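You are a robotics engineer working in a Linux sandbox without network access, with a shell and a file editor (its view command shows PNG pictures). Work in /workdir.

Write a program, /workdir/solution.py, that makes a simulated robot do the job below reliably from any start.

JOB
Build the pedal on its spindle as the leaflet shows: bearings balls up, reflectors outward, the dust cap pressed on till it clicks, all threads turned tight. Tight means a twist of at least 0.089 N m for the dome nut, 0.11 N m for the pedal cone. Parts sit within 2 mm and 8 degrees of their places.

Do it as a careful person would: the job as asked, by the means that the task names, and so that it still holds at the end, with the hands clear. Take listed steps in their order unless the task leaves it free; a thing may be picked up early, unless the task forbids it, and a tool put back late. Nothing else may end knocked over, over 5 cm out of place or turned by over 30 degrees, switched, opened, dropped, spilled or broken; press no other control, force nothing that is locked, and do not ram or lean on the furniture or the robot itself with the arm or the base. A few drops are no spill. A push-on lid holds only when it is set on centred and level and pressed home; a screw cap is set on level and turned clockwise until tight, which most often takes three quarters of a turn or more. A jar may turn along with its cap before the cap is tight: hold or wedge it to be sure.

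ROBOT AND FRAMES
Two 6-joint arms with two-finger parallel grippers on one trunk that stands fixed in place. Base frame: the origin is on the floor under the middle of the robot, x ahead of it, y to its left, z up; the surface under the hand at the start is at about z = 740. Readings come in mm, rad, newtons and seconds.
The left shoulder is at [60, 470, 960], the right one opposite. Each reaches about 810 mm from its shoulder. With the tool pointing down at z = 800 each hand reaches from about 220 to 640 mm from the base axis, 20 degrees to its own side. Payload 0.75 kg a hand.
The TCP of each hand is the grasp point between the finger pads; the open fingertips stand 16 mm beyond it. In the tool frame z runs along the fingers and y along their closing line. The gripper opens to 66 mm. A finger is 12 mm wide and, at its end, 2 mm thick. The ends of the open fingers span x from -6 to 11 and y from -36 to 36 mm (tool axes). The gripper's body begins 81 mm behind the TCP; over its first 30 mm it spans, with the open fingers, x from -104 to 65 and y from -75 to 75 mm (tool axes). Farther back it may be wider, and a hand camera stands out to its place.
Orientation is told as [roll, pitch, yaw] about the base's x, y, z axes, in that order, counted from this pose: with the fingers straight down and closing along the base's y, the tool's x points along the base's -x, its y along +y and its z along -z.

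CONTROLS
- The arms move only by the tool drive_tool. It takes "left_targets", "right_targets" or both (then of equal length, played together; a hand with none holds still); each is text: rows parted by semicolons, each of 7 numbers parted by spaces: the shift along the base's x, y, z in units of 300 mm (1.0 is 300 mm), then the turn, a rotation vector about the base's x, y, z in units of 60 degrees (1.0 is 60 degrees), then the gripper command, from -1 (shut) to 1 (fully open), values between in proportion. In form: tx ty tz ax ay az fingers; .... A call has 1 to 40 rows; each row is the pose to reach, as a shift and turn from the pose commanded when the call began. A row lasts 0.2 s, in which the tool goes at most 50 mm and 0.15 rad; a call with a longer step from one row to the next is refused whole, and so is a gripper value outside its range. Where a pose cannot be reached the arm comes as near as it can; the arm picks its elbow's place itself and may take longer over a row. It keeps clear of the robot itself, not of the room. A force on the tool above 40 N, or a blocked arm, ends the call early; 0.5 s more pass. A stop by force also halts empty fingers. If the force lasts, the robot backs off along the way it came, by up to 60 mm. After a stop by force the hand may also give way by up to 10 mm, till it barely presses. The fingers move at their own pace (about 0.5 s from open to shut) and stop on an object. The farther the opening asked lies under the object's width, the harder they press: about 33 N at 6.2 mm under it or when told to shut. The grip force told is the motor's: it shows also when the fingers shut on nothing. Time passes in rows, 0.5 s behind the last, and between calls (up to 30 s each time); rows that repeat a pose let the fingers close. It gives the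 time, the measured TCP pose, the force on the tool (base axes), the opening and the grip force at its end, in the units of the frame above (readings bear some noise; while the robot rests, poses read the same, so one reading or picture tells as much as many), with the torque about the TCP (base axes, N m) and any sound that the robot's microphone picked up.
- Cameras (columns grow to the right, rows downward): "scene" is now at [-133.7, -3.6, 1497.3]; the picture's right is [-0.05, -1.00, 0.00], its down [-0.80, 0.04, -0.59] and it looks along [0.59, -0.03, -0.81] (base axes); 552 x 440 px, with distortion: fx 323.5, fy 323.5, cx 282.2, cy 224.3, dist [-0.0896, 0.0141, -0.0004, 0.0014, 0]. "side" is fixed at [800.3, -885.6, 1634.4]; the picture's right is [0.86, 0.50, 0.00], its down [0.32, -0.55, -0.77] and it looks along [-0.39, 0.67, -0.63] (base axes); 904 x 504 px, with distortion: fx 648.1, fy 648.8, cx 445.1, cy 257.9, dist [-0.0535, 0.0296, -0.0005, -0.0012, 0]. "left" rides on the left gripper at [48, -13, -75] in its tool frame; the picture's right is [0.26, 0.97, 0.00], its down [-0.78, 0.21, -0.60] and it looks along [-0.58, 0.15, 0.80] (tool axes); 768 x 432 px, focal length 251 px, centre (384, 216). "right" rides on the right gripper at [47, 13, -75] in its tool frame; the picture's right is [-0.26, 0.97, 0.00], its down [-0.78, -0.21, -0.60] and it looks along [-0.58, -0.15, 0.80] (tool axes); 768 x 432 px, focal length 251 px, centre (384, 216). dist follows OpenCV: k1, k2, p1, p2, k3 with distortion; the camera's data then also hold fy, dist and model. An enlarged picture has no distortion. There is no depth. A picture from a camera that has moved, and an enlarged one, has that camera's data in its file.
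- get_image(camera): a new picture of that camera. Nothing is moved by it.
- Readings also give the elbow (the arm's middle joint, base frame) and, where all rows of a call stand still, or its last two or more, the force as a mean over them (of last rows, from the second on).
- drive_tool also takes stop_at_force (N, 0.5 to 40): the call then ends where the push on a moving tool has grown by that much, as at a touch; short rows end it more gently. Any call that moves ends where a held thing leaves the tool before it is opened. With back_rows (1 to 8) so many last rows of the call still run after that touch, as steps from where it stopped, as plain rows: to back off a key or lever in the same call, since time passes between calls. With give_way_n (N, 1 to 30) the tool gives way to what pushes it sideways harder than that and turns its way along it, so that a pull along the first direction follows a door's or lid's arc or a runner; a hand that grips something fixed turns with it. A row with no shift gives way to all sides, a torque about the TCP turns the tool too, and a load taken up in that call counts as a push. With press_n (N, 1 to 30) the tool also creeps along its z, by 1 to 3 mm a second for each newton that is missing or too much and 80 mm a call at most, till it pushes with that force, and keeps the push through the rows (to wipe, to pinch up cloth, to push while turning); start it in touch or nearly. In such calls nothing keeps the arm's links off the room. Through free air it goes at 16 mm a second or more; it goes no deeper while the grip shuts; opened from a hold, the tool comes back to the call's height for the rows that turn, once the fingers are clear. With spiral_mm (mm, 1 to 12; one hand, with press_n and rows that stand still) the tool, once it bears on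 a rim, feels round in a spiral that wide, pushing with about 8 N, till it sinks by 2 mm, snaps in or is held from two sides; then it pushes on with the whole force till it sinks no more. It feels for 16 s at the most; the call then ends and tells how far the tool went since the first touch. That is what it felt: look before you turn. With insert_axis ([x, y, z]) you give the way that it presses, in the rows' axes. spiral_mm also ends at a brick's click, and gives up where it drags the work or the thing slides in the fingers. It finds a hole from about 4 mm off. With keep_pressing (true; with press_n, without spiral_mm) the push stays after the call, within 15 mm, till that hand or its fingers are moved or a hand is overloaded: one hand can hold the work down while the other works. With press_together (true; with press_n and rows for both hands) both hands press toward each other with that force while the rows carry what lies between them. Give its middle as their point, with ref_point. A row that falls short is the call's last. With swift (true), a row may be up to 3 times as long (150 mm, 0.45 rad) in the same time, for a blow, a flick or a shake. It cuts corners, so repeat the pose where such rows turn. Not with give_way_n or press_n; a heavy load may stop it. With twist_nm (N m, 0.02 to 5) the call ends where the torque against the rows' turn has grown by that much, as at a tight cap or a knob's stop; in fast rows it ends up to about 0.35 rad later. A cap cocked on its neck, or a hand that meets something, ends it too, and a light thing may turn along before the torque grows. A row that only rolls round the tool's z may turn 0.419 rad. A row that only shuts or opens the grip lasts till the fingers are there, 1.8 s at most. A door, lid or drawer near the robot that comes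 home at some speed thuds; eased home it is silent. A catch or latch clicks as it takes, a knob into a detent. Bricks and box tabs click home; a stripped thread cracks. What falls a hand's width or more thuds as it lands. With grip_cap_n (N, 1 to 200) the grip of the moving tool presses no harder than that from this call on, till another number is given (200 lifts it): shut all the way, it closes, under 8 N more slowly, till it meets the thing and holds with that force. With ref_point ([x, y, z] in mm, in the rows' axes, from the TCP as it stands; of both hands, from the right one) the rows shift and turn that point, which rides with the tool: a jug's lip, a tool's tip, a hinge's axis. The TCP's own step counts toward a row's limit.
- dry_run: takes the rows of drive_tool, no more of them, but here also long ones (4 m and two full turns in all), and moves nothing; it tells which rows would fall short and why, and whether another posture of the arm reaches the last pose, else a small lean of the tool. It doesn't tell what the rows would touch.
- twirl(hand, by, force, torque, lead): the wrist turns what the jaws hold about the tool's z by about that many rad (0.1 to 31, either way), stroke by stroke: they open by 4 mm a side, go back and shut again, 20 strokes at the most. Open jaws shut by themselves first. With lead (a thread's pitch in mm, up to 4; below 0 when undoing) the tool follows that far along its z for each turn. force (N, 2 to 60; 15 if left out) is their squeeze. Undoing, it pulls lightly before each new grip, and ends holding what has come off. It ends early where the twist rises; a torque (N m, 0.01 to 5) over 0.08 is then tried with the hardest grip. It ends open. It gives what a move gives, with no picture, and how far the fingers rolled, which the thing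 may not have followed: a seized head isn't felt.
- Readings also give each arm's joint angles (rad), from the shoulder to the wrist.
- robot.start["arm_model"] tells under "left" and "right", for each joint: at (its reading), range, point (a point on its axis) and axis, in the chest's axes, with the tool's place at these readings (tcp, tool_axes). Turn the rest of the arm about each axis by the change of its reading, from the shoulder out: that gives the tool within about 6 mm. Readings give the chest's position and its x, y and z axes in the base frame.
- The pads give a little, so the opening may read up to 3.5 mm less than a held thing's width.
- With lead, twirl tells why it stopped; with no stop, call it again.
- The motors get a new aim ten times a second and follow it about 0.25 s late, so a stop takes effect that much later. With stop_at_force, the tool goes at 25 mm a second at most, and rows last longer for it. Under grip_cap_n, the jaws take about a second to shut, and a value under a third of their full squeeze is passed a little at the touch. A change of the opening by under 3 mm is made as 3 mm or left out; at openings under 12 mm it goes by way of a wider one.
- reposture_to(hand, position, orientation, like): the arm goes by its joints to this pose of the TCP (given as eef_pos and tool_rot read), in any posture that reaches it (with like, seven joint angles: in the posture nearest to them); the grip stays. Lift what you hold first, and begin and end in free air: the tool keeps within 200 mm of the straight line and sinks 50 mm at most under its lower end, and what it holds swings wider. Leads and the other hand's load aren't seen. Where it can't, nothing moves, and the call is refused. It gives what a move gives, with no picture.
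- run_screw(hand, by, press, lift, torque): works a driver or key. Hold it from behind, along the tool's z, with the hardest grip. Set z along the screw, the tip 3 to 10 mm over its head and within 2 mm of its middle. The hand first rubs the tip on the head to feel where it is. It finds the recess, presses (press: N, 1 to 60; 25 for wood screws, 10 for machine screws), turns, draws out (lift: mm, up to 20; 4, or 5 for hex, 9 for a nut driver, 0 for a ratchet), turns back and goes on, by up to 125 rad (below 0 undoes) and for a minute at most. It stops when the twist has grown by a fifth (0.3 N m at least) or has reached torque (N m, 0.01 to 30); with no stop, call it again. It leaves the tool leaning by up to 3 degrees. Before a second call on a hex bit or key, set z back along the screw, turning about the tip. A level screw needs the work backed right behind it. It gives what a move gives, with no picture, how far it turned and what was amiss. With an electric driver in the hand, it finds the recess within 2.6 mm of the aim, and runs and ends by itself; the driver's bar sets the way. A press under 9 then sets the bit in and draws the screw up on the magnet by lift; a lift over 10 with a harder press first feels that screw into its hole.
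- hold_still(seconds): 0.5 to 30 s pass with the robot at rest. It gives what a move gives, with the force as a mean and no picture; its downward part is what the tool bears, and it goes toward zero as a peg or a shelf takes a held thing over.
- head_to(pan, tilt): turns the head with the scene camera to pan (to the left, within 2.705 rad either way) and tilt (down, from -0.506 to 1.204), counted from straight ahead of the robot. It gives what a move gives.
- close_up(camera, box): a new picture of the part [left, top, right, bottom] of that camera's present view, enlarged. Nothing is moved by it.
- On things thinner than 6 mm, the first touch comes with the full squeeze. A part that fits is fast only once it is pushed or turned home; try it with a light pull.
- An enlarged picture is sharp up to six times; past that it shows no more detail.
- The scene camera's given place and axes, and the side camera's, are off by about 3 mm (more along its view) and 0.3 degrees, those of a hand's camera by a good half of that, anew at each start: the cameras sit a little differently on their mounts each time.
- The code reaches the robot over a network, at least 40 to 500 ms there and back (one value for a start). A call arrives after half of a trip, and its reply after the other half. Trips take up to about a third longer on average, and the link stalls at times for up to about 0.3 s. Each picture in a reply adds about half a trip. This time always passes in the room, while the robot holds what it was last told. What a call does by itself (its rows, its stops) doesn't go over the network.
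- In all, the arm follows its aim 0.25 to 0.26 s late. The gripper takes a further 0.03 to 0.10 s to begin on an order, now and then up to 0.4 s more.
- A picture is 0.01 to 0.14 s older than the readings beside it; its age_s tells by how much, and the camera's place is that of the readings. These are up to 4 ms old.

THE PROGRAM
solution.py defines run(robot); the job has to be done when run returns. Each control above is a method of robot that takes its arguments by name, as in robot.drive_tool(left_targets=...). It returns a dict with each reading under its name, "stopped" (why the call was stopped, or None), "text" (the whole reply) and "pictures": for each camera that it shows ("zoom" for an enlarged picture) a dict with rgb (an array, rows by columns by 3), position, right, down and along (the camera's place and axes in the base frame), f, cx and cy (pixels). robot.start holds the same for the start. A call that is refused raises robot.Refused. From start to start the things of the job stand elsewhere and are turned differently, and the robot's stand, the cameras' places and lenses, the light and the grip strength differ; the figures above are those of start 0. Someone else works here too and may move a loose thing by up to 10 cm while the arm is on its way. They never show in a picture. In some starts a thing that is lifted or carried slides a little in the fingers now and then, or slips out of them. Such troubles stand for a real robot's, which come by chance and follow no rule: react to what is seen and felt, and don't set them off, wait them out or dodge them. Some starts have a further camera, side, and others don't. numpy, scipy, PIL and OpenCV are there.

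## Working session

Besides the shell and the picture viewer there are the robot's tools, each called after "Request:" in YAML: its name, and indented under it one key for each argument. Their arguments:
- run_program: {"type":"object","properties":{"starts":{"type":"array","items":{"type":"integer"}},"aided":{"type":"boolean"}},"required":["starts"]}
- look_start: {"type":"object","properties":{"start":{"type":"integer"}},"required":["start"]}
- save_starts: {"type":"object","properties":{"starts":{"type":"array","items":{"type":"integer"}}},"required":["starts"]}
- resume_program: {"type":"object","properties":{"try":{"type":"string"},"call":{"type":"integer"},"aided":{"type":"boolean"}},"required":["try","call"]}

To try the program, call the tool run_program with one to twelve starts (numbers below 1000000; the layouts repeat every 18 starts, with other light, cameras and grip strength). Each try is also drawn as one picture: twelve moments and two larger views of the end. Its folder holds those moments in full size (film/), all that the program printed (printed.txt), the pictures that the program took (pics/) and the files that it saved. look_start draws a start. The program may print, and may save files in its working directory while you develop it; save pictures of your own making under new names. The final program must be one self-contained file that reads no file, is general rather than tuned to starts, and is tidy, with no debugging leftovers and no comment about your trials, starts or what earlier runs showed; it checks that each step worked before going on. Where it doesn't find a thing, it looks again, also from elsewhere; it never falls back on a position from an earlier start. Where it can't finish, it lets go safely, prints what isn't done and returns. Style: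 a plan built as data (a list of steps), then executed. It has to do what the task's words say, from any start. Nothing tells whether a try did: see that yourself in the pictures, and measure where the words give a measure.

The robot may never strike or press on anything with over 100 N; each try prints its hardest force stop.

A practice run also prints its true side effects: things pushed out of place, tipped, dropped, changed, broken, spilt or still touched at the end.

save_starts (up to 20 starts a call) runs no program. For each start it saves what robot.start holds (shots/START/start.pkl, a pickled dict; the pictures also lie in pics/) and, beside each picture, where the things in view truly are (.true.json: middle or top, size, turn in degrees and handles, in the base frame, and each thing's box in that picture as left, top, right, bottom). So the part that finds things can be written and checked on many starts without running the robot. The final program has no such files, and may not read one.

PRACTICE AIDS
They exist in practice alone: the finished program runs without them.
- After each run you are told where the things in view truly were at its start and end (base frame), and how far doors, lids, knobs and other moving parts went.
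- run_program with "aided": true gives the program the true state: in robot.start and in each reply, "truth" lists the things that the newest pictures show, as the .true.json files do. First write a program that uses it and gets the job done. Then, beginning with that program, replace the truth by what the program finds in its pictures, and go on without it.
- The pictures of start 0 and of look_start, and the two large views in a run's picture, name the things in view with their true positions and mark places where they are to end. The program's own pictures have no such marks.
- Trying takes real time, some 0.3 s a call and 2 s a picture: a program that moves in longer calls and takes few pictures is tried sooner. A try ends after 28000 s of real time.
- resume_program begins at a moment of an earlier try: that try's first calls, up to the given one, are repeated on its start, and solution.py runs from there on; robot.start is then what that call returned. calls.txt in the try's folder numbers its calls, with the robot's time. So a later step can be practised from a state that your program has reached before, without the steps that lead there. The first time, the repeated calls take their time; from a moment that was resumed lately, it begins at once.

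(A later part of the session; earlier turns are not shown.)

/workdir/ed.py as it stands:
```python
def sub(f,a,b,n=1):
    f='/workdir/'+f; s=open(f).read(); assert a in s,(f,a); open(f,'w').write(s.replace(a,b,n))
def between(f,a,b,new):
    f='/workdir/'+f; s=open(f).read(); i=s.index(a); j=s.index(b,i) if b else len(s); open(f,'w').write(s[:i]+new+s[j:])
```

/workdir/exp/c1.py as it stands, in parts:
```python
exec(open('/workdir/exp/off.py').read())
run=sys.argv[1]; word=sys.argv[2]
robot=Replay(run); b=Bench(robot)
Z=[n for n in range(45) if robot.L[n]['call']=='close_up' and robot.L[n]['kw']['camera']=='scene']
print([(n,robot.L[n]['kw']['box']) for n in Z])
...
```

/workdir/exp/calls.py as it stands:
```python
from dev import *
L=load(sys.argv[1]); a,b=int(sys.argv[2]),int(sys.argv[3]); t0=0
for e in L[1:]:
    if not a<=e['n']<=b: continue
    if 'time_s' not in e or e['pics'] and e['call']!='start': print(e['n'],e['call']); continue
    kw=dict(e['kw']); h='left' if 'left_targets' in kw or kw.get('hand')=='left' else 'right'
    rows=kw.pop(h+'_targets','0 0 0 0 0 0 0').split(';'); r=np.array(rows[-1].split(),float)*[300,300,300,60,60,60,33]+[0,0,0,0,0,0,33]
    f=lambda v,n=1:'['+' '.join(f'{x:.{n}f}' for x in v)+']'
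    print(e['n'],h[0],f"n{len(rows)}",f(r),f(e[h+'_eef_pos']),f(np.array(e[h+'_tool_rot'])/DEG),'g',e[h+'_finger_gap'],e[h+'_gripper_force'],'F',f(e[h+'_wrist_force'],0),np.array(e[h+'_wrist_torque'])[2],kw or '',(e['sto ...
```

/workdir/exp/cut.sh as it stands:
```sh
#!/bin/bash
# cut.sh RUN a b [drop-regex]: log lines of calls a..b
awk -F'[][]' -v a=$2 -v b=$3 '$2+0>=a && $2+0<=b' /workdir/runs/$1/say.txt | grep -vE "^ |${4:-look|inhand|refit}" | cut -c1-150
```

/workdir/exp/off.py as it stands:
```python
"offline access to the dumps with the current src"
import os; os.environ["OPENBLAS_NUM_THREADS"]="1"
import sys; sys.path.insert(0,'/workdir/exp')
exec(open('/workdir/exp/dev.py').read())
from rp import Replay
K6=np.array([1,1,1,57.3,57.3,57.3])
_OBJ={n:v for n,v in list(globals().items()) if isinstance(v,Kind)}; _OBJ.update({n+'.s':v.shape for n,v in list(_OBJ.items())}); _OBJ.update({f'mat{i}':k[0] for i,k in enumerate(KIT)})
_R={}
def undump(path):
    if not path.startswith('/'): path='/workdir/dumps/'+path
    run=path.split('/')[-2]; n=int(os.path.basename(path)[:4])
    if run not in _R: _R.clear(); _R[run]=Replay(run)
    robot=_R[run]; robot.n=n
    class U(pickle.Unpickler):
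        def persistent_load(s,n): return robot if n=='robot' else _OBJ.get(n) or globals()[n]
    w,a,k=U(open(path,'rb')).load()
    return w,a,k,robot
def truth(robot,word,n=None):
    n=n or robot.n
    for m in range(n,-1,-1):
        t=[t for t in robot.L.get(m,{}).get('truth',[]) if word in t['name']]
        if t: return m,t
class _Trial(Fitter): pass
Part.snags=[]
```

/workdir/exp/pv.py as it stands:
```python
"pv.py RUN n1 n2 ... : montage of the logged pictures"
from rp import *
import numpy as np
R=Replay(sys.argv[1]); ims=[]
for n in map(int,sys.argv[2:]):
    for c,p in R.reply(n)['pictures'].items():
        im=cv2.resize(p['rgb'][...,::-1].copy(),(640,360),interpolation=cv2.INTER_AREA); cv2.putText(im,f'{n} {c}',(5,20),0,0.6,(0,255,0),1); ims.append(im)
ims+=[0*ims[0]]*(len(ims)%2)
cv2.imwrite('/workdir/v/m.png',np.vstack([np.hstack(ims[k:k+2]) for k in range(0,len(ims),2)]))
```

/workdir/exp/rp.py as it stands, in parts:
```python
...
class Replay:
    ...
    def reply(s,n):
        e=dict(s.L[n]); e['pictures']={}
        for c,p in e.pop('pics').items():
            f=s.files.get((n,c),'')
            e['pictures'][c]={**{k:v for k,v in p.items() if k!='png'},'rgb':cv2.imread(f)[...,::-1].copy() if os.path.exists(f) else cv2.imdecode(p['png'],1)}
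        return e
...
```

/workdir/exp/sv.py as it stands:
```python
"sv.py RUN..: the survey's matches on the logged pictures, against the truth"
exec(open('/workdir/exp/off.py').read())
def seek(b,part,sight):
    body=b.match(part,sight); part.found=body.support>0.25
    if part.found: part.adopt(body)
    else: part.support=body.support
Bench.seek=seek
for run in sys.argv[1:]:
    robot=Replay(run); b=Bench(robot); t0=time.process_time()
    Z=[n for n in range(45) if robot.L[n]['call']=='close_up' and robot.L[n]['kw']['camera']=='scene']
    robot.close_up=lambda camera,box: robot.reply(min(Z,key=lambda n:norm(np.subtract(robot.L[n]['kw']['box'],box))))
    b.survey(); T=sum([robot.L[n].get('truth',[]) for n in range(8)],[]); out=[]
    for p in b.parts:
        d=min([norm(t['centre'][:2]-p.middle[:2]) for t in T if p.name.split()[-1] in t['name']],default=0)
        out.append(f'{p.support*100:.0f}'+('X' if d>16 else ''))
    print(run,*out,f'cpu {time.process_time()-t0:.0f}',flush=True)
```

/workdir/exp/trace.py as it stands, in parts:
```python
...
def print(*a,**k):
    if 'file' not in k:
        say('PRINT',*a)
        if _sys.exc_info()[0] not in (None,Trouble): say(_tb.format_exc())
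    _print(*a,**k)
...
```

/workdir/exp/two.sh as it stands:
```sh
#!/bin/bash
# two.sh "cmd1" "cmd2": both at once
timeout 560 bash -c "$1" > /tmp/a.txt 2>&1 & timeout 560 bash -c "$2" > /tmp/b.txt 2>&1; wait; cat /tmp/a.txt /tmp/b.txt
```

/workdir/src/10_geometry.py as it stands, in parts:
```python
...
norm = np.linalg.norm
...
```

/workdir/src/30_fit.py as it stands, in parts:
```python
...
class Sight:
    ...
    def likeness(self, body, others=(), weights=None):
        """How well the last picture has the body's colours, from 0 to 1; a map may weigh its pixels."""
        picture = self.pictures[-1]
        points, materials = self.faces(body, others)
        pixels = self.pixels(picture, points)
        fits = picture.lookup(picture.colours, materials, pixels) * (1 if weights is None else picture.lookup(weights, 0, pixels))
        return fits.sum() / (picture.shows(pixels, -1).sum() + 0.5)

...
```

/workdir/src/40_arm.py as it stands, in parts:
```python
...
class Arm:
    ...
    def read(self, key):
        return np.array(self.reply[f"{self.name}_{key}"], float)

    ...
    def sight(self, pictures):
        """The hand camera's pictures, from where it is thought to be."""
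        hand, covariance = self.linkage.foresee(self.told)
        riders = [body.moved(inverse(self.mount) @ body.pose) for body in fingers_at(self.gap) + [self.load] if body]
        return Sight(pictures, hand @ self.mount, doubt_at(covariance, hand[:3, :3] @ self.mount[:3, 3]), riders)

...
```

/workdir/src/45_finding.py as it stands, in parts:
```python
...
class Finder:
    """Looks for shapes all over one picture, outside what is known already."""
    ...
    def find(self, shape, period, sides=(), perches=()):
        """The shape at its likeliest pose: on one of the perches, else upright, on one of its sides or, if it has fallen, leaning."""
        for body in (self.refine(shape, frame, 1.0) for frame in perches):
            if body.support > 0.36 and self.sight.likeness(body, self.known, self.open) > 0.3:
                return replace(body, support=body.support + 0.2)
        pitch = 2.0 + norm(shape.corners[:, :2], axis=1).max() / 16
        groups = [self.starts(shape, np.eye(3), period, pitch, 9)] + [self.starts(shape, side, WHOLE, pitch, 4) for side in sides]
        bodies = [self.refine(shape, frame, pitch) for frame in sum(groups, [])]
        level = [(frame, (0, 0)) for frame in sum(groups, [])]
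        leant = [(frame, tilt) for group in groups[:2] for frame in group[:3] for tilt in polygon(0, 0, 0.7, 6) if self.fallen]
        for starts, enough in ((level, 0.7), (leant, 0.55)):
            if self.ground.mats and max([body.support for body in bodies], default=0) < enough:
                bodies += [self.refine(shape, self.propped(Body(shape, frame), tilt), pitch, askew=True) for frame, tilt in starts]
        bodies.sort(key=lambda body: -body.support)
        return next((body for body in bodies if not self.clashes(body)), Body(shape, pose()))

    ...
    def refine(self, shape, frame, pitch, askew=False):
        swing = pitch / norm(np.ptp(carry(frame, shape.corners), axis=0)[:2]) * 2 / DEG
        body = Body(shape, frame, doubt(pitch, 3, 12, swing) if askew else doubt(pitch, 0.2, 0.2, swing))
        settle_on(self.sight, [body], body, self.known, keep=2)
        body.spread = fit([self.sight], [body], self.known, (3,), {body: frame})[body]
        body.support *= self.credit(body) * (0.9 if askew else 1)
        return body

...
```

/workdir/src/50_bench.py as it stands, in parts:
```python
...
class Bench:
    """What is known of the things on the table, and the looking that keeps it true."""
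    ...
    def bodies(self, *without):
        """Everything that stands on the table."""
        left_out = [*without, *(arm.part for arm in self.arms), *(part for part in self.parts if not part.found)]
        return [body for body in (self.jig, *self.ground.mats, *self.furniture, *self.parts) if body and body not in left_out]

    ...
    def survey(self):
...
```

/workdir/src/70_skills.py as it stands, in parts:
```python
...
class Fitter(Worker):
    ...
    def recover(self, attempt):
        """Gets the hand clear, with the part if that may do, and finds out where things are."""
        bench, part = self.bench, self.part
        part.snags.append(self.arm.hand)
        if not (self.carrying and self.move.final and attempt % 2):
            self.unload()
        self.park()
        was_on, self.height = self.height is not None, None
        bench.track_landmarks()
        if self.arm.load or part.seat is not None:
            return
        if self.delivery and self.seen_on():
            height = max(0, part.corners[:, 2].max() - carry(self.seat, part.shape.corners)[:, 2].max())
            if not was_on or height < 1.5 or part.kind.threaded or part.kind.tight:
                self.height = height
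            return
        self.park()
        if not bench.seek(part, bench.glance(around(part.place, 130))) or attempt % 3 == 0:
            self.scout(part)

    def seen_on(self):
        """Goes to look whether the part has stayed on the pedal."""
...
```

```bash
cd /workdir/exp && (./two.sh "python3 sv.py 046_start118 046_start133 046_start114 046_start116 046_start120 046_start122" "python3 sv.py 046_start125 046_start127 046_start129 046_start131 046_start137 046_start141"); cd ..; exp/cut.sh 046_start133 1070 1295 "look|inhand|bands|glide|travel|settle|TRACK" | head -120
```

```text
046_start118 77 80 105 74 69 102 102 65 56 55 80 76 73 102 68 71 cpu 16
046_start133 74 70 102 63 79 77 80 103 28X 58 99 95 67 55 50 58 cpu 20
046_start114 74 77 105 71 69 98 92 68 57 53 75 77 77 102 62 69 cpu 16
046_start116 77 68 106 71 67 103 103 67 59 54 71 72 57 103 69 83 cpu 17
046_start120 67 57 98 58 75 73 73 106 71 29X 92 91 68 56 50 77 cpu 19
046_start122 77 77 103 30X 26 87 82 72 56 51 76 72 69 100 69 70 cpu 17
046_start125 74 61 100 62 52 74 74 105 71 70 93 84 67 54 54 73 cpu 24
046_start127 75 78 105 81 70 100 92 64 53 51 80 74 71 98 70 65 cpu 18
046_start129 77 75 104 57 63 90 88 69 60 57 74 72 72 101 58 81 cpu 14
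046_start131 76 74 105 61 67 88 84 66 58 56 51 74 72 99 65 75 cpu 15
046_start137 75 68 102 64 65 78 79 105 58 59 102 99 67 55 52 50 cpu 19
046_start141 70 70 106 82 66 99 102 65 53 57 79 68 61 99 38 74 cpu 19
[1078]   refit cone 0.43 [0.9 -0.1 -0.6 0.2 -0.0 0.0]
[1078]   refit cone 0.62 [1.1 0.0 -3.3 1.5 18.0 0.1]
[1078]   refit cone 0.23 [0.2 -0.0 -0.5 -1.1 5.5 -0.0]
[1078]   refit cone 0.14 [-0.1 -0.1 -0.7 0.7 -1.0 -0.0]
[1078]   SEATED 3.8 from 9 cone 0.62 [1.1 0.0 -0.3 1.5 18.0 0.1] TRUE [145 -461 4] tilt 0 yaw 75
[1078] PLAN cone: right w21.4 pitch0 pick lean18 az90 put lean0 az180 at [308 -4 860] final=True cost 0.4 cpu 0.1
[1081]   refit cone 0.61 [-1.7 -3.0 -0.1 1.3 1.4 -0.4]
[1084]   refit cone 0.49 [-0.2 -1.9 -0.3 -0.4 -0.2 0.1]
[1089]   refit cone 0.40 [-0.3 -0.8 -0.2 -0.4 0.0 0.2]
[1089] TROUBLE the cone is not where it was
[1089] PRINT screw on the cone: the cone is not where it was
[1089] RECOVER 3 TRUE [145 -461 4] tilt 0 yaw 75
[1090]   fingers 29.4 -> 29.3 0.1N [0.1 0.4 -0.4 0.1 -0.1 -0.0]
[1103]   refit cone 0.58 [-0.0 1.4 -2.8 -3.3 1.2 -0.0]
[1103]   refit cone 0.67 [-0.0 0.7 -4.9 -11.3 0.2 -0.0]
[1103]   refit cone 0.39 [-0.0 0.8 -1.7 -18.5 0.6 -0.0]
[1103]   refit cone 0.17 [0.4 0.2 -0.1 -8.6 2.9 0.0]
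[1103]   SEATED 2.6 from 9 cone 0.67 [-0.0 0.7 -1.9 -11.3 0.2 -0.0] TRUE [145 -461 4] tilt 0 yaw 75
[1103] PLAN cone: left w21.4 pitch0 pick lean11 az-31 put lean0 az30 at [308 -4 860] final=True cost 0.3 cpu 0.1
[1109]   refit cone 0.69 [-3.2 -0.1 -0.5 0.4 1.0 -0.2]
[1112]   refit cone 0.53 [-0.3 -0.2 -0.4 -0.2 -0.1 0.0]
[1116]   refit cone 0.50 [-1.3 1.3 0.0 -0.3 0.2 -0.0]
[1122]   fingers 12.4 -> 16.2 13.3N [2.3 2.5 -0.5 0.3 -0.1 0.1]
[1122] TROUBLE the fingers missed the cone
[1122] PRINT screw on the cone: the fingers missed the cone
[1122] RECOVER 4 TRUE [145 -460 4] tilt 0 yaw 75
[1123]   fingers 29.4 -> 29.3 0.1N [0.5 -0.1 0.7 0.1 -0.1 -0.1]
[1136]   refit cone 0.47 [-0.6 0.4 -1.9 -0.9 0.1 -0.0]
[1136]   refit cone 0.45 [-0.8 0.2 -2.5 -4.0 -5.3 -0.0]
[1136]   refit cone 0.44 [-1.2 0.5 -2.9 -7.7 -8.7 -0.0]
[1136]   refit cone 0.17 [-0.3 0.3 -0.5 -3.1 -8.5 -0.0]
[1136]   SEATED inf from 9 cone 0.50 [0.0 0.0 0.0 0.0 0.0 0.0] TRUE [145 -460 4] tilt 0 yaw 75
[1139]   match cone 0.48 [346 -81 740] tilt 0
[1140]   match cone 0.46 [346 -80 740] tilt 9
[1140] PLAN cone: right w21.4 pitch-20 pick lean-22 az-45 put lean-20 az-45 at [410 -70 740] final=False cost 4.7 cpu 3.2
[1144]   refit cone 0.68 [5.2 -0.6 -8.8 -1.3 -0.8 -0.3]
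[1144] TROUBLE no way to take the cone was found
[1144] PLAN cone: right w8.0 pitch17 pick lean17 az120 put lean17 az120 at [393 -57 731] final=False cost -43.6 cpu 0.2
[1147]   refit cone 0.48 [-1.1 0.6 0.5 2.6 0.9 0.4]
[1147]   match cone 0.36 [352 -86 740] tilt 0
[1147] TROUBLE no way to take the cone was found
[1154]   refit cone 0.49 [3.4 6.5 1.6 2.4 4.0 0.9]
[1154]   match cone 0.36 [388 -59 738] tilt 6
[1154] TROUBLE no way to take the cone was found
[1154] PLAN cone: right w8.0 pitch17 pick lean17 az120 put lean17 az120 at [376 -76 733] final=False cost -49.8 cpu 0.2
[1157]   refit cone 0.55 [1.0 -0.6 -0.2 -0.6 0.1 -0.0]
[1157] TROUBLE no way to take the cone was found
[1166]   refit cone 0.54 [-2.5 -0.2 0.4 -1.3 1.3 0.2]
[1166]   match cone 0.39 [376 -72 736] tilt 11
[1166] TROUBLE no way to take the cone was found
[1166] PLAN cone: right w8.0 pitch17 pick lean17 az120 put lean17 az120 at [396 -60 734] final=False cost -48.7 cpu 0.2
[1169]   refit cone 0.55 [-0.1 -0.1 -0.2 -0.4 -0.1 -0.0]
[1169] TROUBLE no way to take the cone was found
[1175]   refit cone 0.57 [-0.3 3.4 0.1 -0.4 1.0 0.1]
[1175] TROUBLE no way to take the cone was found
[1175] PLAN cone: right w8.0 pitch0 pick lean0 az-30 put lean0 az-30 at [380 -80 734] final=False cost -50.0 cpu 0.2
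[1178]   refit cone 0.53 [0.6 0.3 0.2 -0.6 0.4 0.0]
[1178]   match cone 0.52 [393 -60 736] tilt 9
[1178] TROUBLE no way to take the cone was found
[1184]   refit cone 0.65 [0.5 -1.0 -2.0 -3.7 -2.2 -0.3]
[1184] TROUBLE no way to take the cone was found
[1184] PLAN cone: right w8.0 pitch0 pick lean0 az-30 put lean0 az-30 at [395 -56 732] final=False cost -49.4 cpu 0.2
[1187]   refit cone 0.65 [-0.3 -0.5 -0.4 -1.1 0.0 -0.0]
[1187] TROUBLE no way to take the cone was found
[1194]   refit cone 0.67 [2.4 3.9 -0.6 -1.6 0.5 -0.0]
[1194] TROUBLE no way to take the cone was found
[1194] PLAN cone: right w8.0 pitch0 pick lean0 az-30 put lean0 az-30 at [383 -77 731] final=False cost -50.8 cpu 0.2
[1197]   refit cone 0.64 [-0.2 0.2 0.2 0.2 0.0 0.0]
[1197] TROUBLE no way to take the cone was found
[1203]   refit cone 0.67 [1.1 6.5 -0.1 -0.6 -0.1 -0.0]
[1203] TROUBLE the cone could not be taken as it must go on
[1203] PRINT screw on the cone: the cone could not be taken as it must go on
[1203] RECOVER 5 TRUE [145 -460 4] tilt 0 yaw 75
[1204]   fingers 16.0 -> 15.7 0.0N [0.3 0.2 0.2 0.1 -0.1 -0.0]
[1214]   match cone 0.58 [382 -66 740] tilt 0
[1214] PLAN cone: right w21.4 pitch0 pick lean0 az-15 put lean0 az180 at [308 -4 860] final=True cost 2.0 cpu 0.2
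[1218]   refit cone 0.51 [1.0 2.0 -0.3 0.0 0.0 0.0]
[1218]   match cone 0.48 [383 -65 740] tilt 0
[1221]   refit cone 0.38 [-1.2 -0.1 -0.5 0.1 0.1 0.0]
[1221] TROUBLE the cone is not where it was
[1221] PRINT screw on the cone: the cone is not where it was
[1221] RECOVER 6 TRUE [145 -460 4] tilt 0 yaw 75
[1222]   fingers 29.4 -> 29.6 0.0N [-0.2 0.1 -0.3 0.1 0.1 -0.1]
[1232]   match cone 0.56 [383 -66 740] tilt 0
[1236]   match cone 0.24 [241 -102 740] tilt 10
[1242]   match cone 0.37 [558 -115 746] tilt 71
[1248]   match cone 0.24 [333 -84 773] tilt 90
[1254]   match cone 0.19 [291 -170 748] tilt 70
[1260]   match cone 0.21 [325 -75 762] tilt 0
[1264]   match cone 0.17 [419 -50 749] tilt 71
[1270]   match cone 0.38 [373 48 772] tilt 90
[1273]   match cone 0.49 [260 34 763] tilt 95
[1273] TROUBLE no way to take the cone was found
[1273] PLAN cone: left w8.0 pitch0 pick lean-0 az-30 put lean-0 az-30 at [269 79 762] final=False cost -30.5 cpu 0.3
[1276]   refit cone 0.26 [-0.7 -2.4 -1.8 -0.3 -1.4 1.4]
[1276]   match cone 0.27 [275 37 772] tilt 90
[1276] TROUBLE the cone is not where it was
[1276] PRINT screw on the cone: the cone is not where it was
[1277]   fingers 28.0 -> 28.1 0.0N [-0.3 0.5 -0.4 0.2 0.1 -0.2]
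[1279] NOTE RESULT 16 screw on the cone False 252
[1279] ===== 17 press on the dust cap real 2392 cpu 462
[1279] PLAN dust cap: right w29.5 pitch0 pick lean-0 az45 put lean0 az60 at [308 -4 855] final=True cost 0.2 cpu 0.2
[1283]   refit dust cap 0.91 [-0.5 0.2 0.5 0.1 0.1 -0.0]
[1286]   refit dust cap 0.88 [-0.1 0.1 0.2 0.1 0.0 -0.0]
[1290]   refit dust cap 0.86 [-0.1 -0.2 0.0 0.1 0.0 -0.0]
```

```bash
cd /workdir && for r in 122 120 133; do exp/cut.sh 046_start$r 0 30 "bands" | head -0; awk -F'[][]' '$2+0<=24' runs/046_start$r/say.txt | grep -E "match|SURVEY|=====" | cut -c1-100 | head -40; done
```

```text
[0] ===== 0 find the parts real 0 cpu 1
[9]   match reflector 0.76 [594 -205 749] tilt 0
[9]   match reflector 0.77 [605 -251 749] tilt 0
[9]   match seal 1.03 [447 -100 758] tilt 0
[9]   match bearing 0.30 [684 -371 740] tilt 0
[10]   match bearing 0.33 [530 -194 759] tilt 4
[11]   match bearing 0.69 [461 -155 758] tilt 0
[11]   match bearing 0.30 [684 -371 740] tilt 0
[12]   match bearing 0.57 [531 -194 757] tilt 0
[12]   match washer 0.87 [475 -213 758] tilt 0
[12]   match washer 0.84 [488 -267 758] tilt 0
[12]   match dust cap 0.71 [559 -71 749] tilt 0
[12]   match dome nut 0.55 [525 -150 749] tilt 0
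[12]   match dome nut 0.51 [499 -117 749] tilt 0
[13]   match dome nut 0.63 [498 -117 749] tilt 0
[13]   match cone 0.76 [527 -318 740] tilt 0
[14]   match tread block 0.73 [416 297 749] tilt 0
[14]   match tread block 0.70 [376 233 749] tilt 0
[14]   match outer plate 1.00 [356 346 759] tilt 0
[14]   match studded plate 0.68 [504 377 749] tilt 11
[14]   match barrel 0.65 [462 284 749] tilt 0
[16] ===== 1 bring the jig within reach real 117 cpu 20
[0] ===== 0 find the parts real 1 cpu 1
[9]   match tread block 0.68 [301 239 749] tilt 0
[9]   match tread block 0.57 [348 276 749] tilt 0
[9]   match outer plate 0.98 [256 338 759] tilt 0
[9]   match studded plate 0.58 [442 402 740] tilt 0
[9]   match barrel 0.74 [343 195 749] tilt 0
[10]   match reflector 0.73 [483 -235 749] tilt 0
[10]   match reflector 0.73 [491 -283 748] tilt 0
[10]   match seal 1.06 [345 -119 758] tilt 0
[10]   match bearing 0.69 [355 -175 758] tilt 0
[10]   match bearing 0.56 [422 -220 757] tilt 0
[10]   match washer 0.92 [364 -234 758] tilt 0
[10]   match washer 0.89 [373 -288 757] tilt 0
[10]   match dust cap 0.68 [467 -200 749] tilt 0
[10]   match dome nut 0.54 [401 -178 749] tilt 0
[11]   match dome nut 0.63 [401 -178 749] tilt 0
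[11]   match dome nut 0.52 [427 -111 752] tilt 3
[12]   match dome nut 0.61 [428 -111 752] tilt 7
[12]   match cone 0.77 [334 -328 740] tilt 0
[14] ===== 1 bring the jig within reach real 119 cpu 22
[0] ===== 0 find the parts real 1 cpu 1
[9]   match tread block 0.75 [445 273 749] tilt 0
[9]   match tread block 0.68 [439 159 749] tilt 0
[9]   match outer plate 1.02 [394 315 759] tilt 0
[9]   match studded plate 0.63 [560 290 756] tilt 99
[9]   match barrel 0.78 [447 211 749] tilt 0
[10]   match reflector 0.78 [517 -267 749] tilt 0
[10]   match reflector 0.80 [519 -315 749] tilt 0
[10]   match seal 1.03 [394 -135 758] tilt 0
[10]   match bearing 0.28 [571 -450 740] tilt 0
[11]   match bearing 0.24 [569 -532 740] tilt 0
[12]   match bearing 0.63 [397 -192 758] tilt 0
[12]   match bearing 0.58 [458 -244 757] tilt 0
[12]   match washer 0.97 [399 -252 758] tilt 0
[12]   match washer 0.95 [402 -307 758] tilt 0
[12]   match dust cap 0.67 [502 -187 749] tilt 0
[12]   match dome nut 0.53 [512 -226 749] tilt 0
[13]   match dome nut 0.64 [461 -126 749] tilt 0
[13]   match dome nut 0.53 [512 -226 749] tilt 0
[14]   match dome nut 0.65 [511 -227 749] tilt 0
[14]   match cone 0.56 [529 -346 748] tilt 46
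[16] ===== 1 bring the jig within reach real 126 cpu 25
```

```bash
cd /workdir/exp && cat > c2.py <<'EOF'
exec(open('/workdir/exp/off.py').read())
for run in sys.argv[1:]:
    robot=Replay(run); b=Bench(robot)
    Z=[n for n in range(45) if robot.L[n]['call']=='close_up' and robot.L[n]['kw']['camera']=='scene']
    robot.close_up=lambda camera,box: robot.reply(min(Z,key=lambda n:norm(np.subtract(robot.L[n]['kw']['box'],box))))
    T=sum([robot.L[n].get('truth',[]) for n in range(8)],[]); out=[]; seen=set()
    def seek(b,part,sight):
        if part.name in seen: return
        seen.add(part.name)
        f=Finder(sight,b.ground,b.bodies(part))
        for fr in part.perches:
            body=f.refine(part.shape,fr,1.0)
            d=min(norm(np.subtract(t['centre'],body.middle)) for t in T if part.name.split()[-1] in t['name'])
            out.append(f"{part.name[:2]} {body.support*100:.0f}/{sight.likeness(body,f.known,f.open)*100:.0f}{'X' if d>12 else ''}")
    Bench.seek=seek
    b.survey(); print(run[-3:],*out,flush=True)
EOF
R=$(cd ../runs; ls -d 043* 044* 046*); A=$(echo $R | cut -d' ' -f1-18); B=$(echo $R | cut -d' ' -f19-); time ./two.sh "python3 c2.py $A" "python3 c2.py $B"
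```

```text
101 re 54/87 se 87/94 be 65/87 wa 83/94 ou 80/89
103 re 60/92 se 85/94 be 40/67 wa 76/94 ou 82/88
105 re 47/88 se 87/94 be 61/80 wa 82/93 ou 79/90
106 re 47/93 se 86/94 be 50/76 wa 77/93 ou 82/87X
t90 re 53/93 se 86/94 be 61/82 wa 81/94 ou 81/89
t91 re 53/83 se 85/94 be 55/79 wa 77/94 ou 78/89
t92 re 54/84 se 85/94 be 57/80 wa 76/94 ou 78/89
t93 re 54/94 se 85/94 be 52/71 wa 68/94 ou 81/87
t94 ou 83/88 re 52/93 se 86/94 be 60/89 wa 80/94
t95 re 56/93 se 85/94 be 53/74 wa 68/94 ou 80/89
t97 ou 80/88 re 58/93 se 85/94 be 58/76 wa 81/94
t99 re 55/93 se 85/94 be 54/75 wa 72/94 ou 80/89
108 re 54/93X se 85/94 be 64/83 wa 81/94 ou 82/89
109 ou 81/89 re 55/85 se 84/94 be 54/86 wa 74/94
110 re 53/84 se 85/94 be 55/79 wa 79/94 ou 78/90
111 re 58/94 se 84/94 be 46/73 wa 67/94 ou 81/87
112 ou 82/87 re 54/93 se 85/94 be 57/78 wa 78/94
113 re 58/93 se 84/94 be 44/81 wa 72/94 ou 80/89
115 ou 82/88 re 59/93 se 83/94 be 36/64 wa 78/94
117 re 58/92 se 81/94 be 40/71 wa 66/94 ou 82/88
119 re 57/91 se 86/94 be 46/76 wa 83/94 ou 82/89
121 re 55/92 se 84/94 be 47/83 wa 75/94 ou 82/88
123 re 50/92 se 87/94 be 58/79 wa 79/93 ou 79/90
124 re 48/91 se 85/94 be 50/78 wa 78/93 ou 83/87
114 re 54/91 se 85/94 be 51/85 wa 78/94 ou 82/88
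116 re 57/93 se 86/94 be 51/76 wa 83/94 ou 83/88
118 re 57/91 se 85/94 be 54/78 wa 82/94 ou 82/88
120 ou 78/85 re 53/94 se 86/94 be 51/83 wa 72/94
122 re 57/94 se 83/94 be 35/67 wa 67/94 ou 80/87
125 ou 80/88 re 54/94 se 85/94 be 51/75 wa 73/94
127 re 55/87 se 85/94 be 61/83 wa 80/94 ou 78/90
129 re 57/94X se 84/94X be 37/70X wa 70/94X ou 81/87
131 re 56/93 se 85/94 be 41/74 wa 68/94 ou 79/89
133 ou 82/88 re 57/93 se 83/94 be 35/74 wa 79/94
137 ou 82/88 re 58/89 se 85/94 be 38/56 wa 82/94
141 re 50/90 se 86/94 be 62/81 wa 79/93 ou 79/90
real	1m51.503s
user	3m29.011s
sys	0m3.496s
```

```bash
cd /workdir && cat > _e.py <<'EOF'
from ed import *
sub('src/45_finding.py','if body.support > 0.36 and self.sight.likeness(body, self.known, self.open) > 0.3:','if body.support > max(0.22, 0.7 - self.sight.likeness(body, self.known, self.open)):')
sub('src/70_skills.py','''        if self.delivery and self.seen_on():
''','''        if self.delivery and norm((part.place - bench.jig.place)[:2]) < 110 and self.seen_on():
''')
EOF
python3 _e.py; exp/cut.sh 046_start122 139 235 "look|inhand|bands|TRACK|PRINT" | cut -c1-130| head -70
```

```text
[139] NOTE DROPPED seal row 2/10 from [453 -93 858]
[139] TROUBLE test drop
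[139] RECOVER 1 TRUE [124 -49 10] tilt 180 yaw -64
[140]   fingers 32.0 -> 31.7 0.0N [0.0 0.0 0.0 0.0 0.0 0.0]
[141]   glide [-1.4 -1.6 -15.1 -1.0 1.1 -0.2] F [-3 -2 -8] 31.7
[142]   travel [300 -480 1010] miss [0 -2 -1 -0 1 -0] cpu 0.0
[148]   travel [344 -25 908] miss [0 4 7 1 -0 0] cpu 0.0
[150]   refit seal 0.46 [0.7 0.7 0.7 0.6 -0.4 0.0]
[150]   refit seal 0.51 [-0.0 1.1 0.5 28.1 9.7 0.3]
[150]   refit seal 0.40 [0.1 0.4 0.0 4.9 -6.5 -0.3]
[150]   refit seal 0.44 [-0.2 0.2 -0.4 7.0 -7.3 -0.3]
[150]   refit seal 0.35 [-0.2 -0.2 -0.9 4.0 -12.7 0.1]
[150]   refit seal 0.38 [-0.4 -0.3 -1.0 4.4 -15.7 -0.5]
[150]   refit seal 0.31 [-0.7 -0.7 -1.7 3.6 -15.0 -0.3]
[150]   refit seal 0.15 [-0.0 0.1 0.2 -3.1 17.9 0.5]
[150]   refit seal 0.17 [-0.3 -0.1 -0.9 5.9 -8.3 0.0]
[150]   refit seal 0.11 [0.1 0.2 0.4 -4.4 4.9 0.0]
[150]   refit seal 0.13 [0.0 0.2 0.2 -2.3 1.0 0.0]
[150]   refit seal 0.11 [0.1 0.1 0.0 6.0 -2.1 -0.0]
[150]   refit seal 0.11 [-0.1 -0.1 -0.4 8.7 -4.7 -0.0]
[150]   refit seal 0.08 [-0.3 -0.4 -0.8 13.3 -7.1 0.4]
[150]   refit seal 0.08 [-0.1 -0.2 -0.9 4.4 -3.2 0.0]
[150]   refit seal 0.09 [-0.0 -0.2 -0.5 3.2 -4.0 0.0]
[150]   refit seal 0.08 [0.2 -0.4 -0.4 -14.3 6.4 0.2]
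[150]   refit seal 0.06 [-0.1 0.1 -0.1 -2.4 3.2 -0.0]
[150]   refit seal 0.09 [0.4 -0.0 0.9 -9.6 -0.7 0.3]
[150]   refit seal 0.07 [0.2 0.2 0.8 -4.0 -0.7 0.0]
[150]   refit seal 0.06 [-0.2 0.0 -0.6 8.5 2.2 0.2]
[150]   refit seal 0.05 [0.2 0.4 1.8 -0.0 2.5 -0.2]
[150]   refit seal 0.07 [0.0 0.1 0.2 4.9 -2.4 -0.1]
[150]   refit seal 0.13 [0.0 0.4 0.6 -10.6 21.3 0.3]
[150]   refit seal 0.17 [0.4 0.2 1.0 -4.8 5.9 -0.0]
[150]   refit seal 0.18 [0.0 -0.1 -0.8 -5.0 6.9 -0.0]
[150]   refit seal 0.17 [-0.3 -0.4 -2.5 -6.6 6.9 -0.0]
[150]   refit seal 0.13 [-0.3 -0.4 -2.6 2.8 -0.4 -0.0]
[150]   refit seal 0.15 [0.3 0.3 1.9 0.3 -9.2 0.1]
[150]   refit seal 0.17 [-0.0 0.0 -0.0 0.1 -10.2 0.0]
[150]   refit seal 0.20 [-0.8 0.8 -0.1 -20.8 -2.1 -0.2]
[150]   refit seal 0.15 [-0.5 0.8 1.8 -8.8 -4.7 -0.0]
[150]   refit seal 0.16 [-0.6 0.9 1.4 -2.5 -10.1 0.0]
[150]   refit seal 0.15 [0.1 -0.4 -0.8 7.2 -0.9 5.0]
[150]   refit seal 0.17 [-0.7 0.1 -2.3 -0.5 -0.2 -0.2]
[150]   refit seal 0.22 [-0.7 -0.0 -2.5 -8.9 4.5 8.2]
[150]   refit seal 0.10 [0.2 -0.5 -0.4 0.2 10.8 -3.9]
[150]   refit seal 0.21 [-1.1 0.2 -2.6 7.3 2.1 -2.1]
[150]   refit seal 0.22 [-0.1 -0.9 -2.9 -11.7 -6.5 -5.1]
[150]   SEATED inf from 95 seal 0.84 [0.0 0.0 0.0 0.0 0.0 0.0] TRUE [124 -49 10] tilt 180 yaw -64
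[151]   travel [300 -480 1010] miss [-1 -0 1 0 -0 0] cpu 0.0
[153]   match seal 0.90 [465 -77 749] tilt 0
[153] PLAN seal: right w24.0 pitch0 pick lean-0 az0 put lean0 az56 at [342 -28 774] final=True cost 3.6 cpu 0.5
[155]   travel [469 -77 831] miss [-1 -0 1 -0 -0 0] cpu 0.0
[157]   refit seal 0.83 [-0.3 0.2 0.3 -0.1 -0.1 0.0]
[158]   glide [0.3 1.3 -0.5 0.1 -0.3 0.4] F [5 4 4] 31.7
[160]   refit seal 0.82 [-0.2 0.2 0.2 -0.1 -0.1 -0.0]
[161]   settle 1 [0.3 -1.0 -0.4 -0.2 0.1 -0.1]
[162]   glide [0.2 1.4 0.4 0.0 0.2 -0.1] F [3 4 5] 31.7
[164]   refit seal 0.83 [-0.2 0.0 0.1 -0.0 -0.1 0.0]
[165]   settle 1 [-0.3 0.5 1.0 -0.2 0.1 0.1]
[168]   fingers 20.5 -> 20.2 4.2N [-0.0 0.0 0.1 0.0 0.0 0.0]
[168] TROUBLE the fingers missed the seal
[168] RECOVER 2 TRUE [124 -49 11] tilt 180 yaw -62
[169]   fingers 32.0 -> 32.0 0.1N [0.0 0.0 0.0 0.0 0.0 0.0]
[170]   glide [-3.2 -3.3 -4.3 -0.8 0.9 -0.0] F [16 16 -6] 32.0
[171]   travel [300 -480 1010] miss [-0 -0 0 -0 -0 0] cpu 0.0
[177]   match seal 0.90 [466 -77 749] tilt 0
[177] PLAN seal: right w24.0 pitch0 pick lean0 az90 put lean0 az56 at [342 -28 774] final=True cost 3.6 cpu 0.5
[179]   travel [466 -74 831] miss [-1 -0 -0 -0 0 0] cpu 0.0
[181]   refit seal 0.84 [-0.7 0.0 0.4 0.1 -0.0 -0.0]
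[182]   glide [1.5 1.4 1.6 0.1 -0.4 -0.1] F [1 -0 5] 32.0
[184]   refit seal 0.84 [-0.2 0.0 0.1 0.1 0.0 0.0]
```

```bash
cd /workdir && for r in 122 125 133 120 127 114 116 129 131 137 141; do echo "== $r"; awk '/===== 2 /{f=1} /===== 3 /{f=0} f' runs/046_start$r/say.txt | grep -E "fingers (20.5|15.0)|PLAN|RECOVER|DROPPED|TROUBLE the" | cut -c1-125; done
```

```text
== 122
[118] PLAN seal: right w24.0 pitch0 pick lean-0 az44 put lean0 az56 at [342 -28 774] final=True cost 2.3 cpu 1.7
[134]   fingers 15.0 -> 22.7 32.9N [0.1 0.1 -0.3 0.2 -0.1 -0.0]
[139] NOTE DROPPED seal row 2/10 from [453 -93 858]
[139] RECOVER 1 TRUE [124 -49 10] tilt 180 yaw -64
[153] PLAN seal: right w24.0 pitch0 pick lean-0 az0 put lean0 az56 at [342 -28 774] final=True cost 3.6 cpu 0.5
[168]   fingers 20.5 -> 20.2 4.2N [-0.0 0.0 0.1 0.0 0.0 0.0]
[168] TROUBLE the fingers missed the seal
[168] RECOVER 2 TRUE [124 -49 11] tilt 180 yaw -62
[177] PLAN seal: right w24.0 pitch0 pick lean0 az90 put lean0 az56 at [342 -28 774] final=True cost 3.6 cpu 0.5
[190]   fingers 20.5 -> 20.2 4.8N [-0.5 -0.9 0.1 -0.1 -0.0 0.1]
[190] TROUBLE the fingers missed the seal
[190] RECOVER 3 TRUE [123 -50 10] tilt 180 yaw -63
[203] PLAN seal: right w24.0 pitch0 pick lean0 az-90 put lean0 az56 at [342 -28 774] final=True cost 3.3 cpu 0.5
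[218]   fingers 20.5 -> 20.5 4.1N [-0.2 0.1 -0.0 -0.0 0.0 -0.0]
[218] TROUBLE the fingers missed the seal
[218] RECOVER 4 TRUE [124 -50 11] tilt 180 yaw -67
[227] PLAN seal: right w24.0 pitch0 pick lean-0 az45 put lean0 az71 at [342 -28 774] final=True cost 3.6 cpu 0.4
[241]   fingers 20.5 -> 21.1 2.9N [0.9 -1.4 -0.0 -0.2 -0.1 0.0]
[241] TROUBLE the fingers missed the seal
[241] RECOVER 5 TRUE [125 -50 10] tilt 180 yaw -67
[250] PLAN seal: right w24.0 pitch0 pick lean0 az180 put lean0 az56 at [342 -28 774] final=True cost 3.6 cpu 0.4
[267]   fingers 20.5 -> 20.2 4.5N [-0.0 -0.4 0.1 -0.2 -0.1 0.2]
[267] TROUBLE the fingers missed the seal
[267] RECOVER 6 TRUE [125 -51 11] tilt 180 yaw -66
[281] PLAN seal: right w24.0 pitch0 pick lean0 az-105 put lean0 az71 at [342 -28 774] final=True cost 4.7 cpu 0.5
[295]   fingers 20.5 -> 20.2 4.7N [0.1 0.1 0.2 0.0 0.0 0.0]
[295] TROUBLE the fingers missed the seal
== 125
[101] PLAN seal: right w24.0 pitch10 pick lean10 az42 put lean10 az44 at [361 -35 774] final=True cost 2.3 cpu 1.6
[114]   fingers 15.0 -> 22.6 32.0N [1.0 0.5 0.0 0.1 -0.1 -0.0]
[119] NOTE DROPPED seal row 6/11 from [429 -82 913]
[119] RECOVER 1 TRUE [56 -29 1] tilt 180 yaw -154
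[148] PLAN seal: right w24.0 pitch-20 pick lean-20 az-30 put lean-20 az164 at [361 -35 774] final=True cost 8.7 cpu 4.1
[164]   fingers 20.5 -> 20.0 5.7N [0.8 1.1 0.9 0.2 -0.2 0.0]
[164] TROUBLE the fingers missed the seal
[164] RECOVER 2 TRUE [57 -29 3] tilt 180 yaw -154
[188] PLAN seal: right w24.0 pitch-10 pick lean-10 az-15 put lean-10 az119 at [361 -35 774] final=True cost 9.9 cpu 5.0
[202]   fingers 20.5 -> 20.4 3.6N [-0.5 -0.4 -0.1 -0.0 -0.0 -0.0]
[202] TROUBLE the fingers missed the seal
[202] RECOVER 3 TRUE [55 -28 2] tilt 180 yaw -161
[226] PLAN seal: right w24.0 pitch-20 pick lean-20 az-15 put lean-20 az149 at [361 -35 774] final=True cost 11.7 cpu 4.2
[236]   fingers 15.0 -> 17.0 14.4N [-0.1 0.0 -0.1 0.1 -0.0 -0.0]
[236] TROUBLE the fingers missed the seal
[236] RECOVER 4 TRUE [55 -28 2] tilt 180 yaw -161
[260] PLAN seal: right w24.0 pitch-10 pick lean-10 az-15 put lean-10 az119 at [361 -35 774] final=True cost 13.2 cpu 4.6
[273]   fingers 20.5 -> 20.7 8.1N [-0.6 -0.2 0.7 -0.1 0.1 0.1]
[274] TROUBLE the seal left the fingers
[274] RECOVER 5 TRUE [56 -28 32] tilt 178 yaw -160
[294] PLAN seal: right w8.0 pitch17 pick lean17 az120 put lean17 az120 at [405 -107 762] final=False cost -52.3 cpu 0.2
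[298] PLAN seal: right w8.0 pitch17 pick lean17 az90 put lean17 az90 at [463 -37 740] final=False cost -40.4 cpu 0.2
[301] PLAN seal: right w24.0 pitch-10 pick lean-10 az-30 put lean-10 az134 at [361 -35 774] final=True cost 8.7 cpu 5.4
[301] PLAN seal: right w24.0 pitch-10 pick lean-10 az-30 put lean-10 az134 at [361 -35 774] final=True cost 8.7 cpu 5.0
[320]   fingers 20.5 -> 21.5 3.6N [0.5 0.6 0.0 0.2 -0.0 -0.0]
[323] RECOVER 6 TRUE [56 -29 175] tilt 179 yaw -157
[323] PLAN seal: right w24.0 pitch-10 pick lean-25 az-27 put lean-15 az64 at [380 -180 743] final=False cost 1.2 cpu 0.4
[343] PLAN seal: right w24.0 pitch0 pick lean-0 az45 put lean0 az59 at [361 -35 774] final=True cost 2.9 cpu 0.6
[358]   fingers 20.5 -> 20.4 3.3N [0.4 -0.0 0.0 0.0 -0.0 -0.0]
[358] TROUBLE the fingers missed the seal
== 133
[55] PLAN seal: right w24.0 pitch0 pick lean0 az48 put lean0 az60 at [308 -4 774] final=True cost 2.2 cpu 1.7
[69]   fingers 15.0 -> 22.6 32.5N [-0.6 -0.7 0.1 -0.2 0.1 0.1]
[74] NOTE DROPPED seal row 8/11 from [327 -27 910]
[74] RECOVER 1 TRUE [47 -28 11] tilt 109 yaw -180
[101] PLAN seal: right w8.0 pitch17 pick lean17 az120 put lean17 az120 at [397 -56 748] final=False cost -42.8 cpu 0.2
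[107] TROUBLE the seal is not where it was
[107] RECOVER 2 TRUE [47 -28 11] tilt 109 yaw -180
[127] PLAN seal: right w24.0 pitch-100 pick lean-25 az-18 put lean-25 az12 at [291 -100 751] final=False cost 3.6 cpu 8.2
[133] TROUBLE the seal is not where it was
[133] RECOVER 3 TRUE [47 -28 11] tilt 109 yaw -180
[153] PLAN seal: right w8.0 pitch17 pick lean17 az150 put lean17 az150 at [396 -56 748] final=False cost -42.4 cpu 0.2
[156] PLAN seal: right w8.0 pitch17 pick lean17 az120 put lean17 az120 at [395 -56 751] final=False cost -44.1 cpu 0.2
[159] PLAN seal: right w24.0 pitch-40 pick lean31 az167 put lean-40 az-60 at [308 -4 774] final=True cost 6.6 cpu 0.2
[159] PLAN seal: right w24.0 pitch-40 pick lean31 az167 put lean-40 az-60 at [308 -4 774] final=True cost 6.6 cpu 0.2
[171]   fingers 15.0 -> 17.1 13.6N [-0.3 -0.5 -0.5 -0.1 0.1 0.0]
[171] TROUBLE the fingers missed the seal
[171] RECOVER 4 TRUE [48 -27 11] tilt 109 yaw 179
[192] PLAN seal: right w8.0 pitch17 pick lean17 az120 put lean17 az120 at [395 -54 747] final=False cost -42.7 cpu 0.2
[198] PLAN seal: right w24.0 pitch40 pick lean-23 az-13 put lean40 az135 at [308 -4 774] final=True cost 6.3 cpu 0.2
[198] PLAN seal: right w24.0 pitch40 pick lean-23 az-13 put lean40 az135 at [308 -4 774] final=True cost 6.3 cpu 0.2
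[204] TROUBLE the seal is not where it was
[204] RECOVER 5 TRUE [48 -27 11] tilt 110 yaw 179
[224] PLAN seal: right w24.0 pitch-70 pick lean35 az160 put lean-30 az-60 at [290 -101 747] final=False cost 14.2 cpu 5.5
[230] TROUBLE the seal is not where it was
[230] RECOVER 6 TRUE [48 -27 11] tilt 110 yaw 179
[250] PLAN seal: right w24.0 pitch-70 pick lean37 az160 put lean-30 az-60 at [290 -101 747] final=False cost 15.0 cpu 5.4
[256] TROUBLE the seal is not where it was
== 120
[57] PLAN seal: right w24.0 pitch0 pick lean0 az39 put lean0 az54 at [303 1 774] final=True cost 2.3 cpu 1.6
[71]   fingers 15.0 -> 22.6 32.9N [0.1 0.4 -0.0 0.1 -0.0 0.1]
[76] NOTE DROPPED seal row 5/11 from [338 -93 911]
[76] RECOVER 1 TRUE [35 -97 10] tilt 0 yaw 49
[90] PLAN seal: right w24.0 pitch0 pick lean-0 az-30 put lean0 az54 at [303 1 774] final=True cost 3.9 cpu 0.4
[105]   fingers 20.5 -> 20.3 4.1N [-0.7 0.6 0.1 0.1 -0.1 0.1]
[105] TROUBLE the fingers missed the seal
[105] RECOVER 2 TRUE [34 -96 11] tilt 0 yaw 60
[114] PLAN seal: right w24.0 pitch0 pick lean0 az150 put lean0 az54 at [303 1 774] final=True cost 3.0 cpu 0.5
[126]   fingers 15.0 -> 17.1 12.4N [-0.1 0.8 0.2 0.0 -0.2 0.1]
[126] TROUBLE the fingers missed the seal
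[126] RECOVER 3 TRUE [33 -96 11] tilt 0 yaw 60
[139] PLAN seal: right w24.0 pitch0 pick lean-0 az75 put lean0 az69 at [303 1 774] final=True cost 2.9 cpu 0.5
[153]   fingers 20.5 -> 20.0 4.5N [0.1 -0.4 0.2 -0.2 -0.1 -0.0]
[153] TROUBLE the fingers missed the seal
[153] RECOVER 4 TRUE [34 -96 11] tilt 1 yaw 59
[162] PLAN seal: right w24.0 pitch0 pick lean-0 az-90 put lean0 az54 at [303 1 774] final=True cost 3.4 cpu 0.5
[176]   fingers 20.5 -> 21.2 3.9N [0.2 -0.2 0.2 -0.1 -0.1 -0.0]
== 127
[84] PLAN seal: right w24.0 pitch0 pick lean-0 az49 put lean0 az66 at [336 -7 774] final=True cost 2.3 cpu 1.7
[98]   fingers 15.0 -> 22.4 32.6N [-0.2 -0.2 0.1 -0.1 0.1 -0.0]
[101] NOTE DROPPED seal row 5/7 from [382 -133 797]
[101] RECOVER 1 TRUE [45 -126 18] tilt 39 yaw -41
[110] PLAN seal: right w24.0 pitch20 pick lean-20 az59 put lean20 az66 at [336 -7 774] final=True cost 2.6 cpu 0.2
[122]   fingers 15.0 -> 16.8 13.5N [-0.7 -0.1 -1.4 -0.1 0.1 -0.0]
[122] TROUBLE the fingers missed the seal
[122] RECOVER 2 TRUE [45 -125 20] tilt 43 yaw -39
[131] PLAN seal: right w24.0 pitch-40 pick lean-11 az-108 put lean-40 az-39 at [336 -7 774] final=True cost 3.0 cpu 0.1
[144]   fingers 15.0 -> 17.2 12.2N [-0.5 0.2 -0.2 -0.0 0.1 0.0]
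[144] TROUBLE the fingers missed the seal
[144] RECOVER 3 TRUE [44 -124 18] tilt 40 yaw -46
[163] PLAN seal: right w24.0 pitch30 pick lean-18 az85 put lean30 az96 at [336 -7 774] final=True cost 3.7 cpu 0.4
[175]   fingers 20.5 -> 23.1 17.0N [0.0 -0.3 0.0 -0.2 0.0 -0.0]
== 114
[94] PLAN seal: right w24.0 pitch0 pick lean0 az46 put lean0 az69 at [337 -11 774] final=True cost 2.3 cpu 1.6
[106]   fingers 15.0 -> 22.6 20.3N [0.2 0.3 0.6 0.1 -0.0 -0.0]
== 116
[60] PLAN seal: right w24.0 pitch0 pick lean0 az43 put lean0 az57 at [304 2 774] final=True cost 2.3 cpu 1.9
[74]   fingers 15.0 -> 22.6 27.1N [0.1 -0.2 0.3 -0.1 -0.1 -0.1]
== 129
[63] PLAN seal: right w24.0 pitch0 pick lean0 az37 put lean0 az59 at [350 -4 774] final=True cost 2.4 cpu 1.5
[77]   fingers 15.0 -> 22.8 24.8N [0.2 -0.2 -0.0 -0.1 -0.1 0.2]
== 131
[39] PLAN seal: left w24.0 pitch30 pick lean30 az-47 put lean30 az-83 at [425 105 774] final=True cost 4.4 cpu 0.2
[53]   fingers 15.0 -> 22.4 28.1N [0.4 -0.1 0.2 -0.0 -0.0 -0.0]
== 137
[63] PLAN seal: right w24.0 pitch10 pick lean10 az73 put lean10 az73 at [312 58 774] final=True cost 2.6 cpu 1.2
[78]   fingers 15.0 -> 22.9 25.2N [-0.0 -0.0 -0.0 -0.0 -0.1 0.1]
== 141
[18] PLAN seal: left w24.0 pitch0 pick lean0 az-53 put lean-0 az-48 at [347 144 774] final=True cost 2.3 cpu 1.8
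[31]   fingers 15.0 -> 22.3 31.1N [0.4 0.2 -0.3 0.0 -0.2 -0.1]
[36] NOTE DROPPED seal row 3/11 from [302 -9 885]
[36] RECOVER 1 TRUE [-46 -150 18] tilt 0 yaw 114
[50] PLAN seal: left w24.0 pitch0 pick lean0 az-53 put lean-0 az-48 at [347 144 774] final=True cost 2.2 cpu 1.5
[62]   fingers 15.0 -> 22.3 31.6N [-0.3 -0.7 0.5 0.0 0.1 0.0]
```

```bash
cd /workdir/exp && python3 calls.py 046_start122 162 169 | cut -c1-220; python3 pv.py 046_start122 164 163
```

```text
162 r n3 [-1.9 -8.3 -36.7 -1.7 1.3 -0.2 32.0] [470.7 -75.8 766.1] [-2.4 -2.0 3.8] g 31.7 0.1 F [3 4 5] -0.06  
163 get_image
164 close_up
165 r n1 [-0.6 4.2 0.7 0.9 -0.2 0.2 32.0] [470.9 -74.8 763.8] [-2.2 -2.0 3.7] g 32.0 0.8 F [-5 -5 6] 0.0  
166 r n4 [-0.5 -1.7 -2.7 -0.5 0.2 -0.0 32.0] [471.0 -74.8 763.8] [-2.1 -2.0 3.7] g 31.7 0.3 F [-2 -0 7] -0.04  
167 r n4 [-0.5 -0.6 -2.5 -0.1 0.2 0.0 32.0] [471.1 -74.6 763.8] [-2.1 -2.0 3.7] g 32.0 0.7 F [0 0 9] -0.02  
168 r n2 [4.4 4.5 18.6 1.3 -1.3 0.0 20.5] [471.1 -74.6 763.9] [-2.1 -2.0 3.7] g 20.2 4.2 F [-3 -4 -2] -0.01  
169 r n2 [-0.0 -0.0 0.1 0.0 0.0 0.0 32.0] [471.1 -74.6 763.9] [-2.1 -2.0 3.7] g 32.0 0.1 F [-3 -3 -2] 0.02  
```

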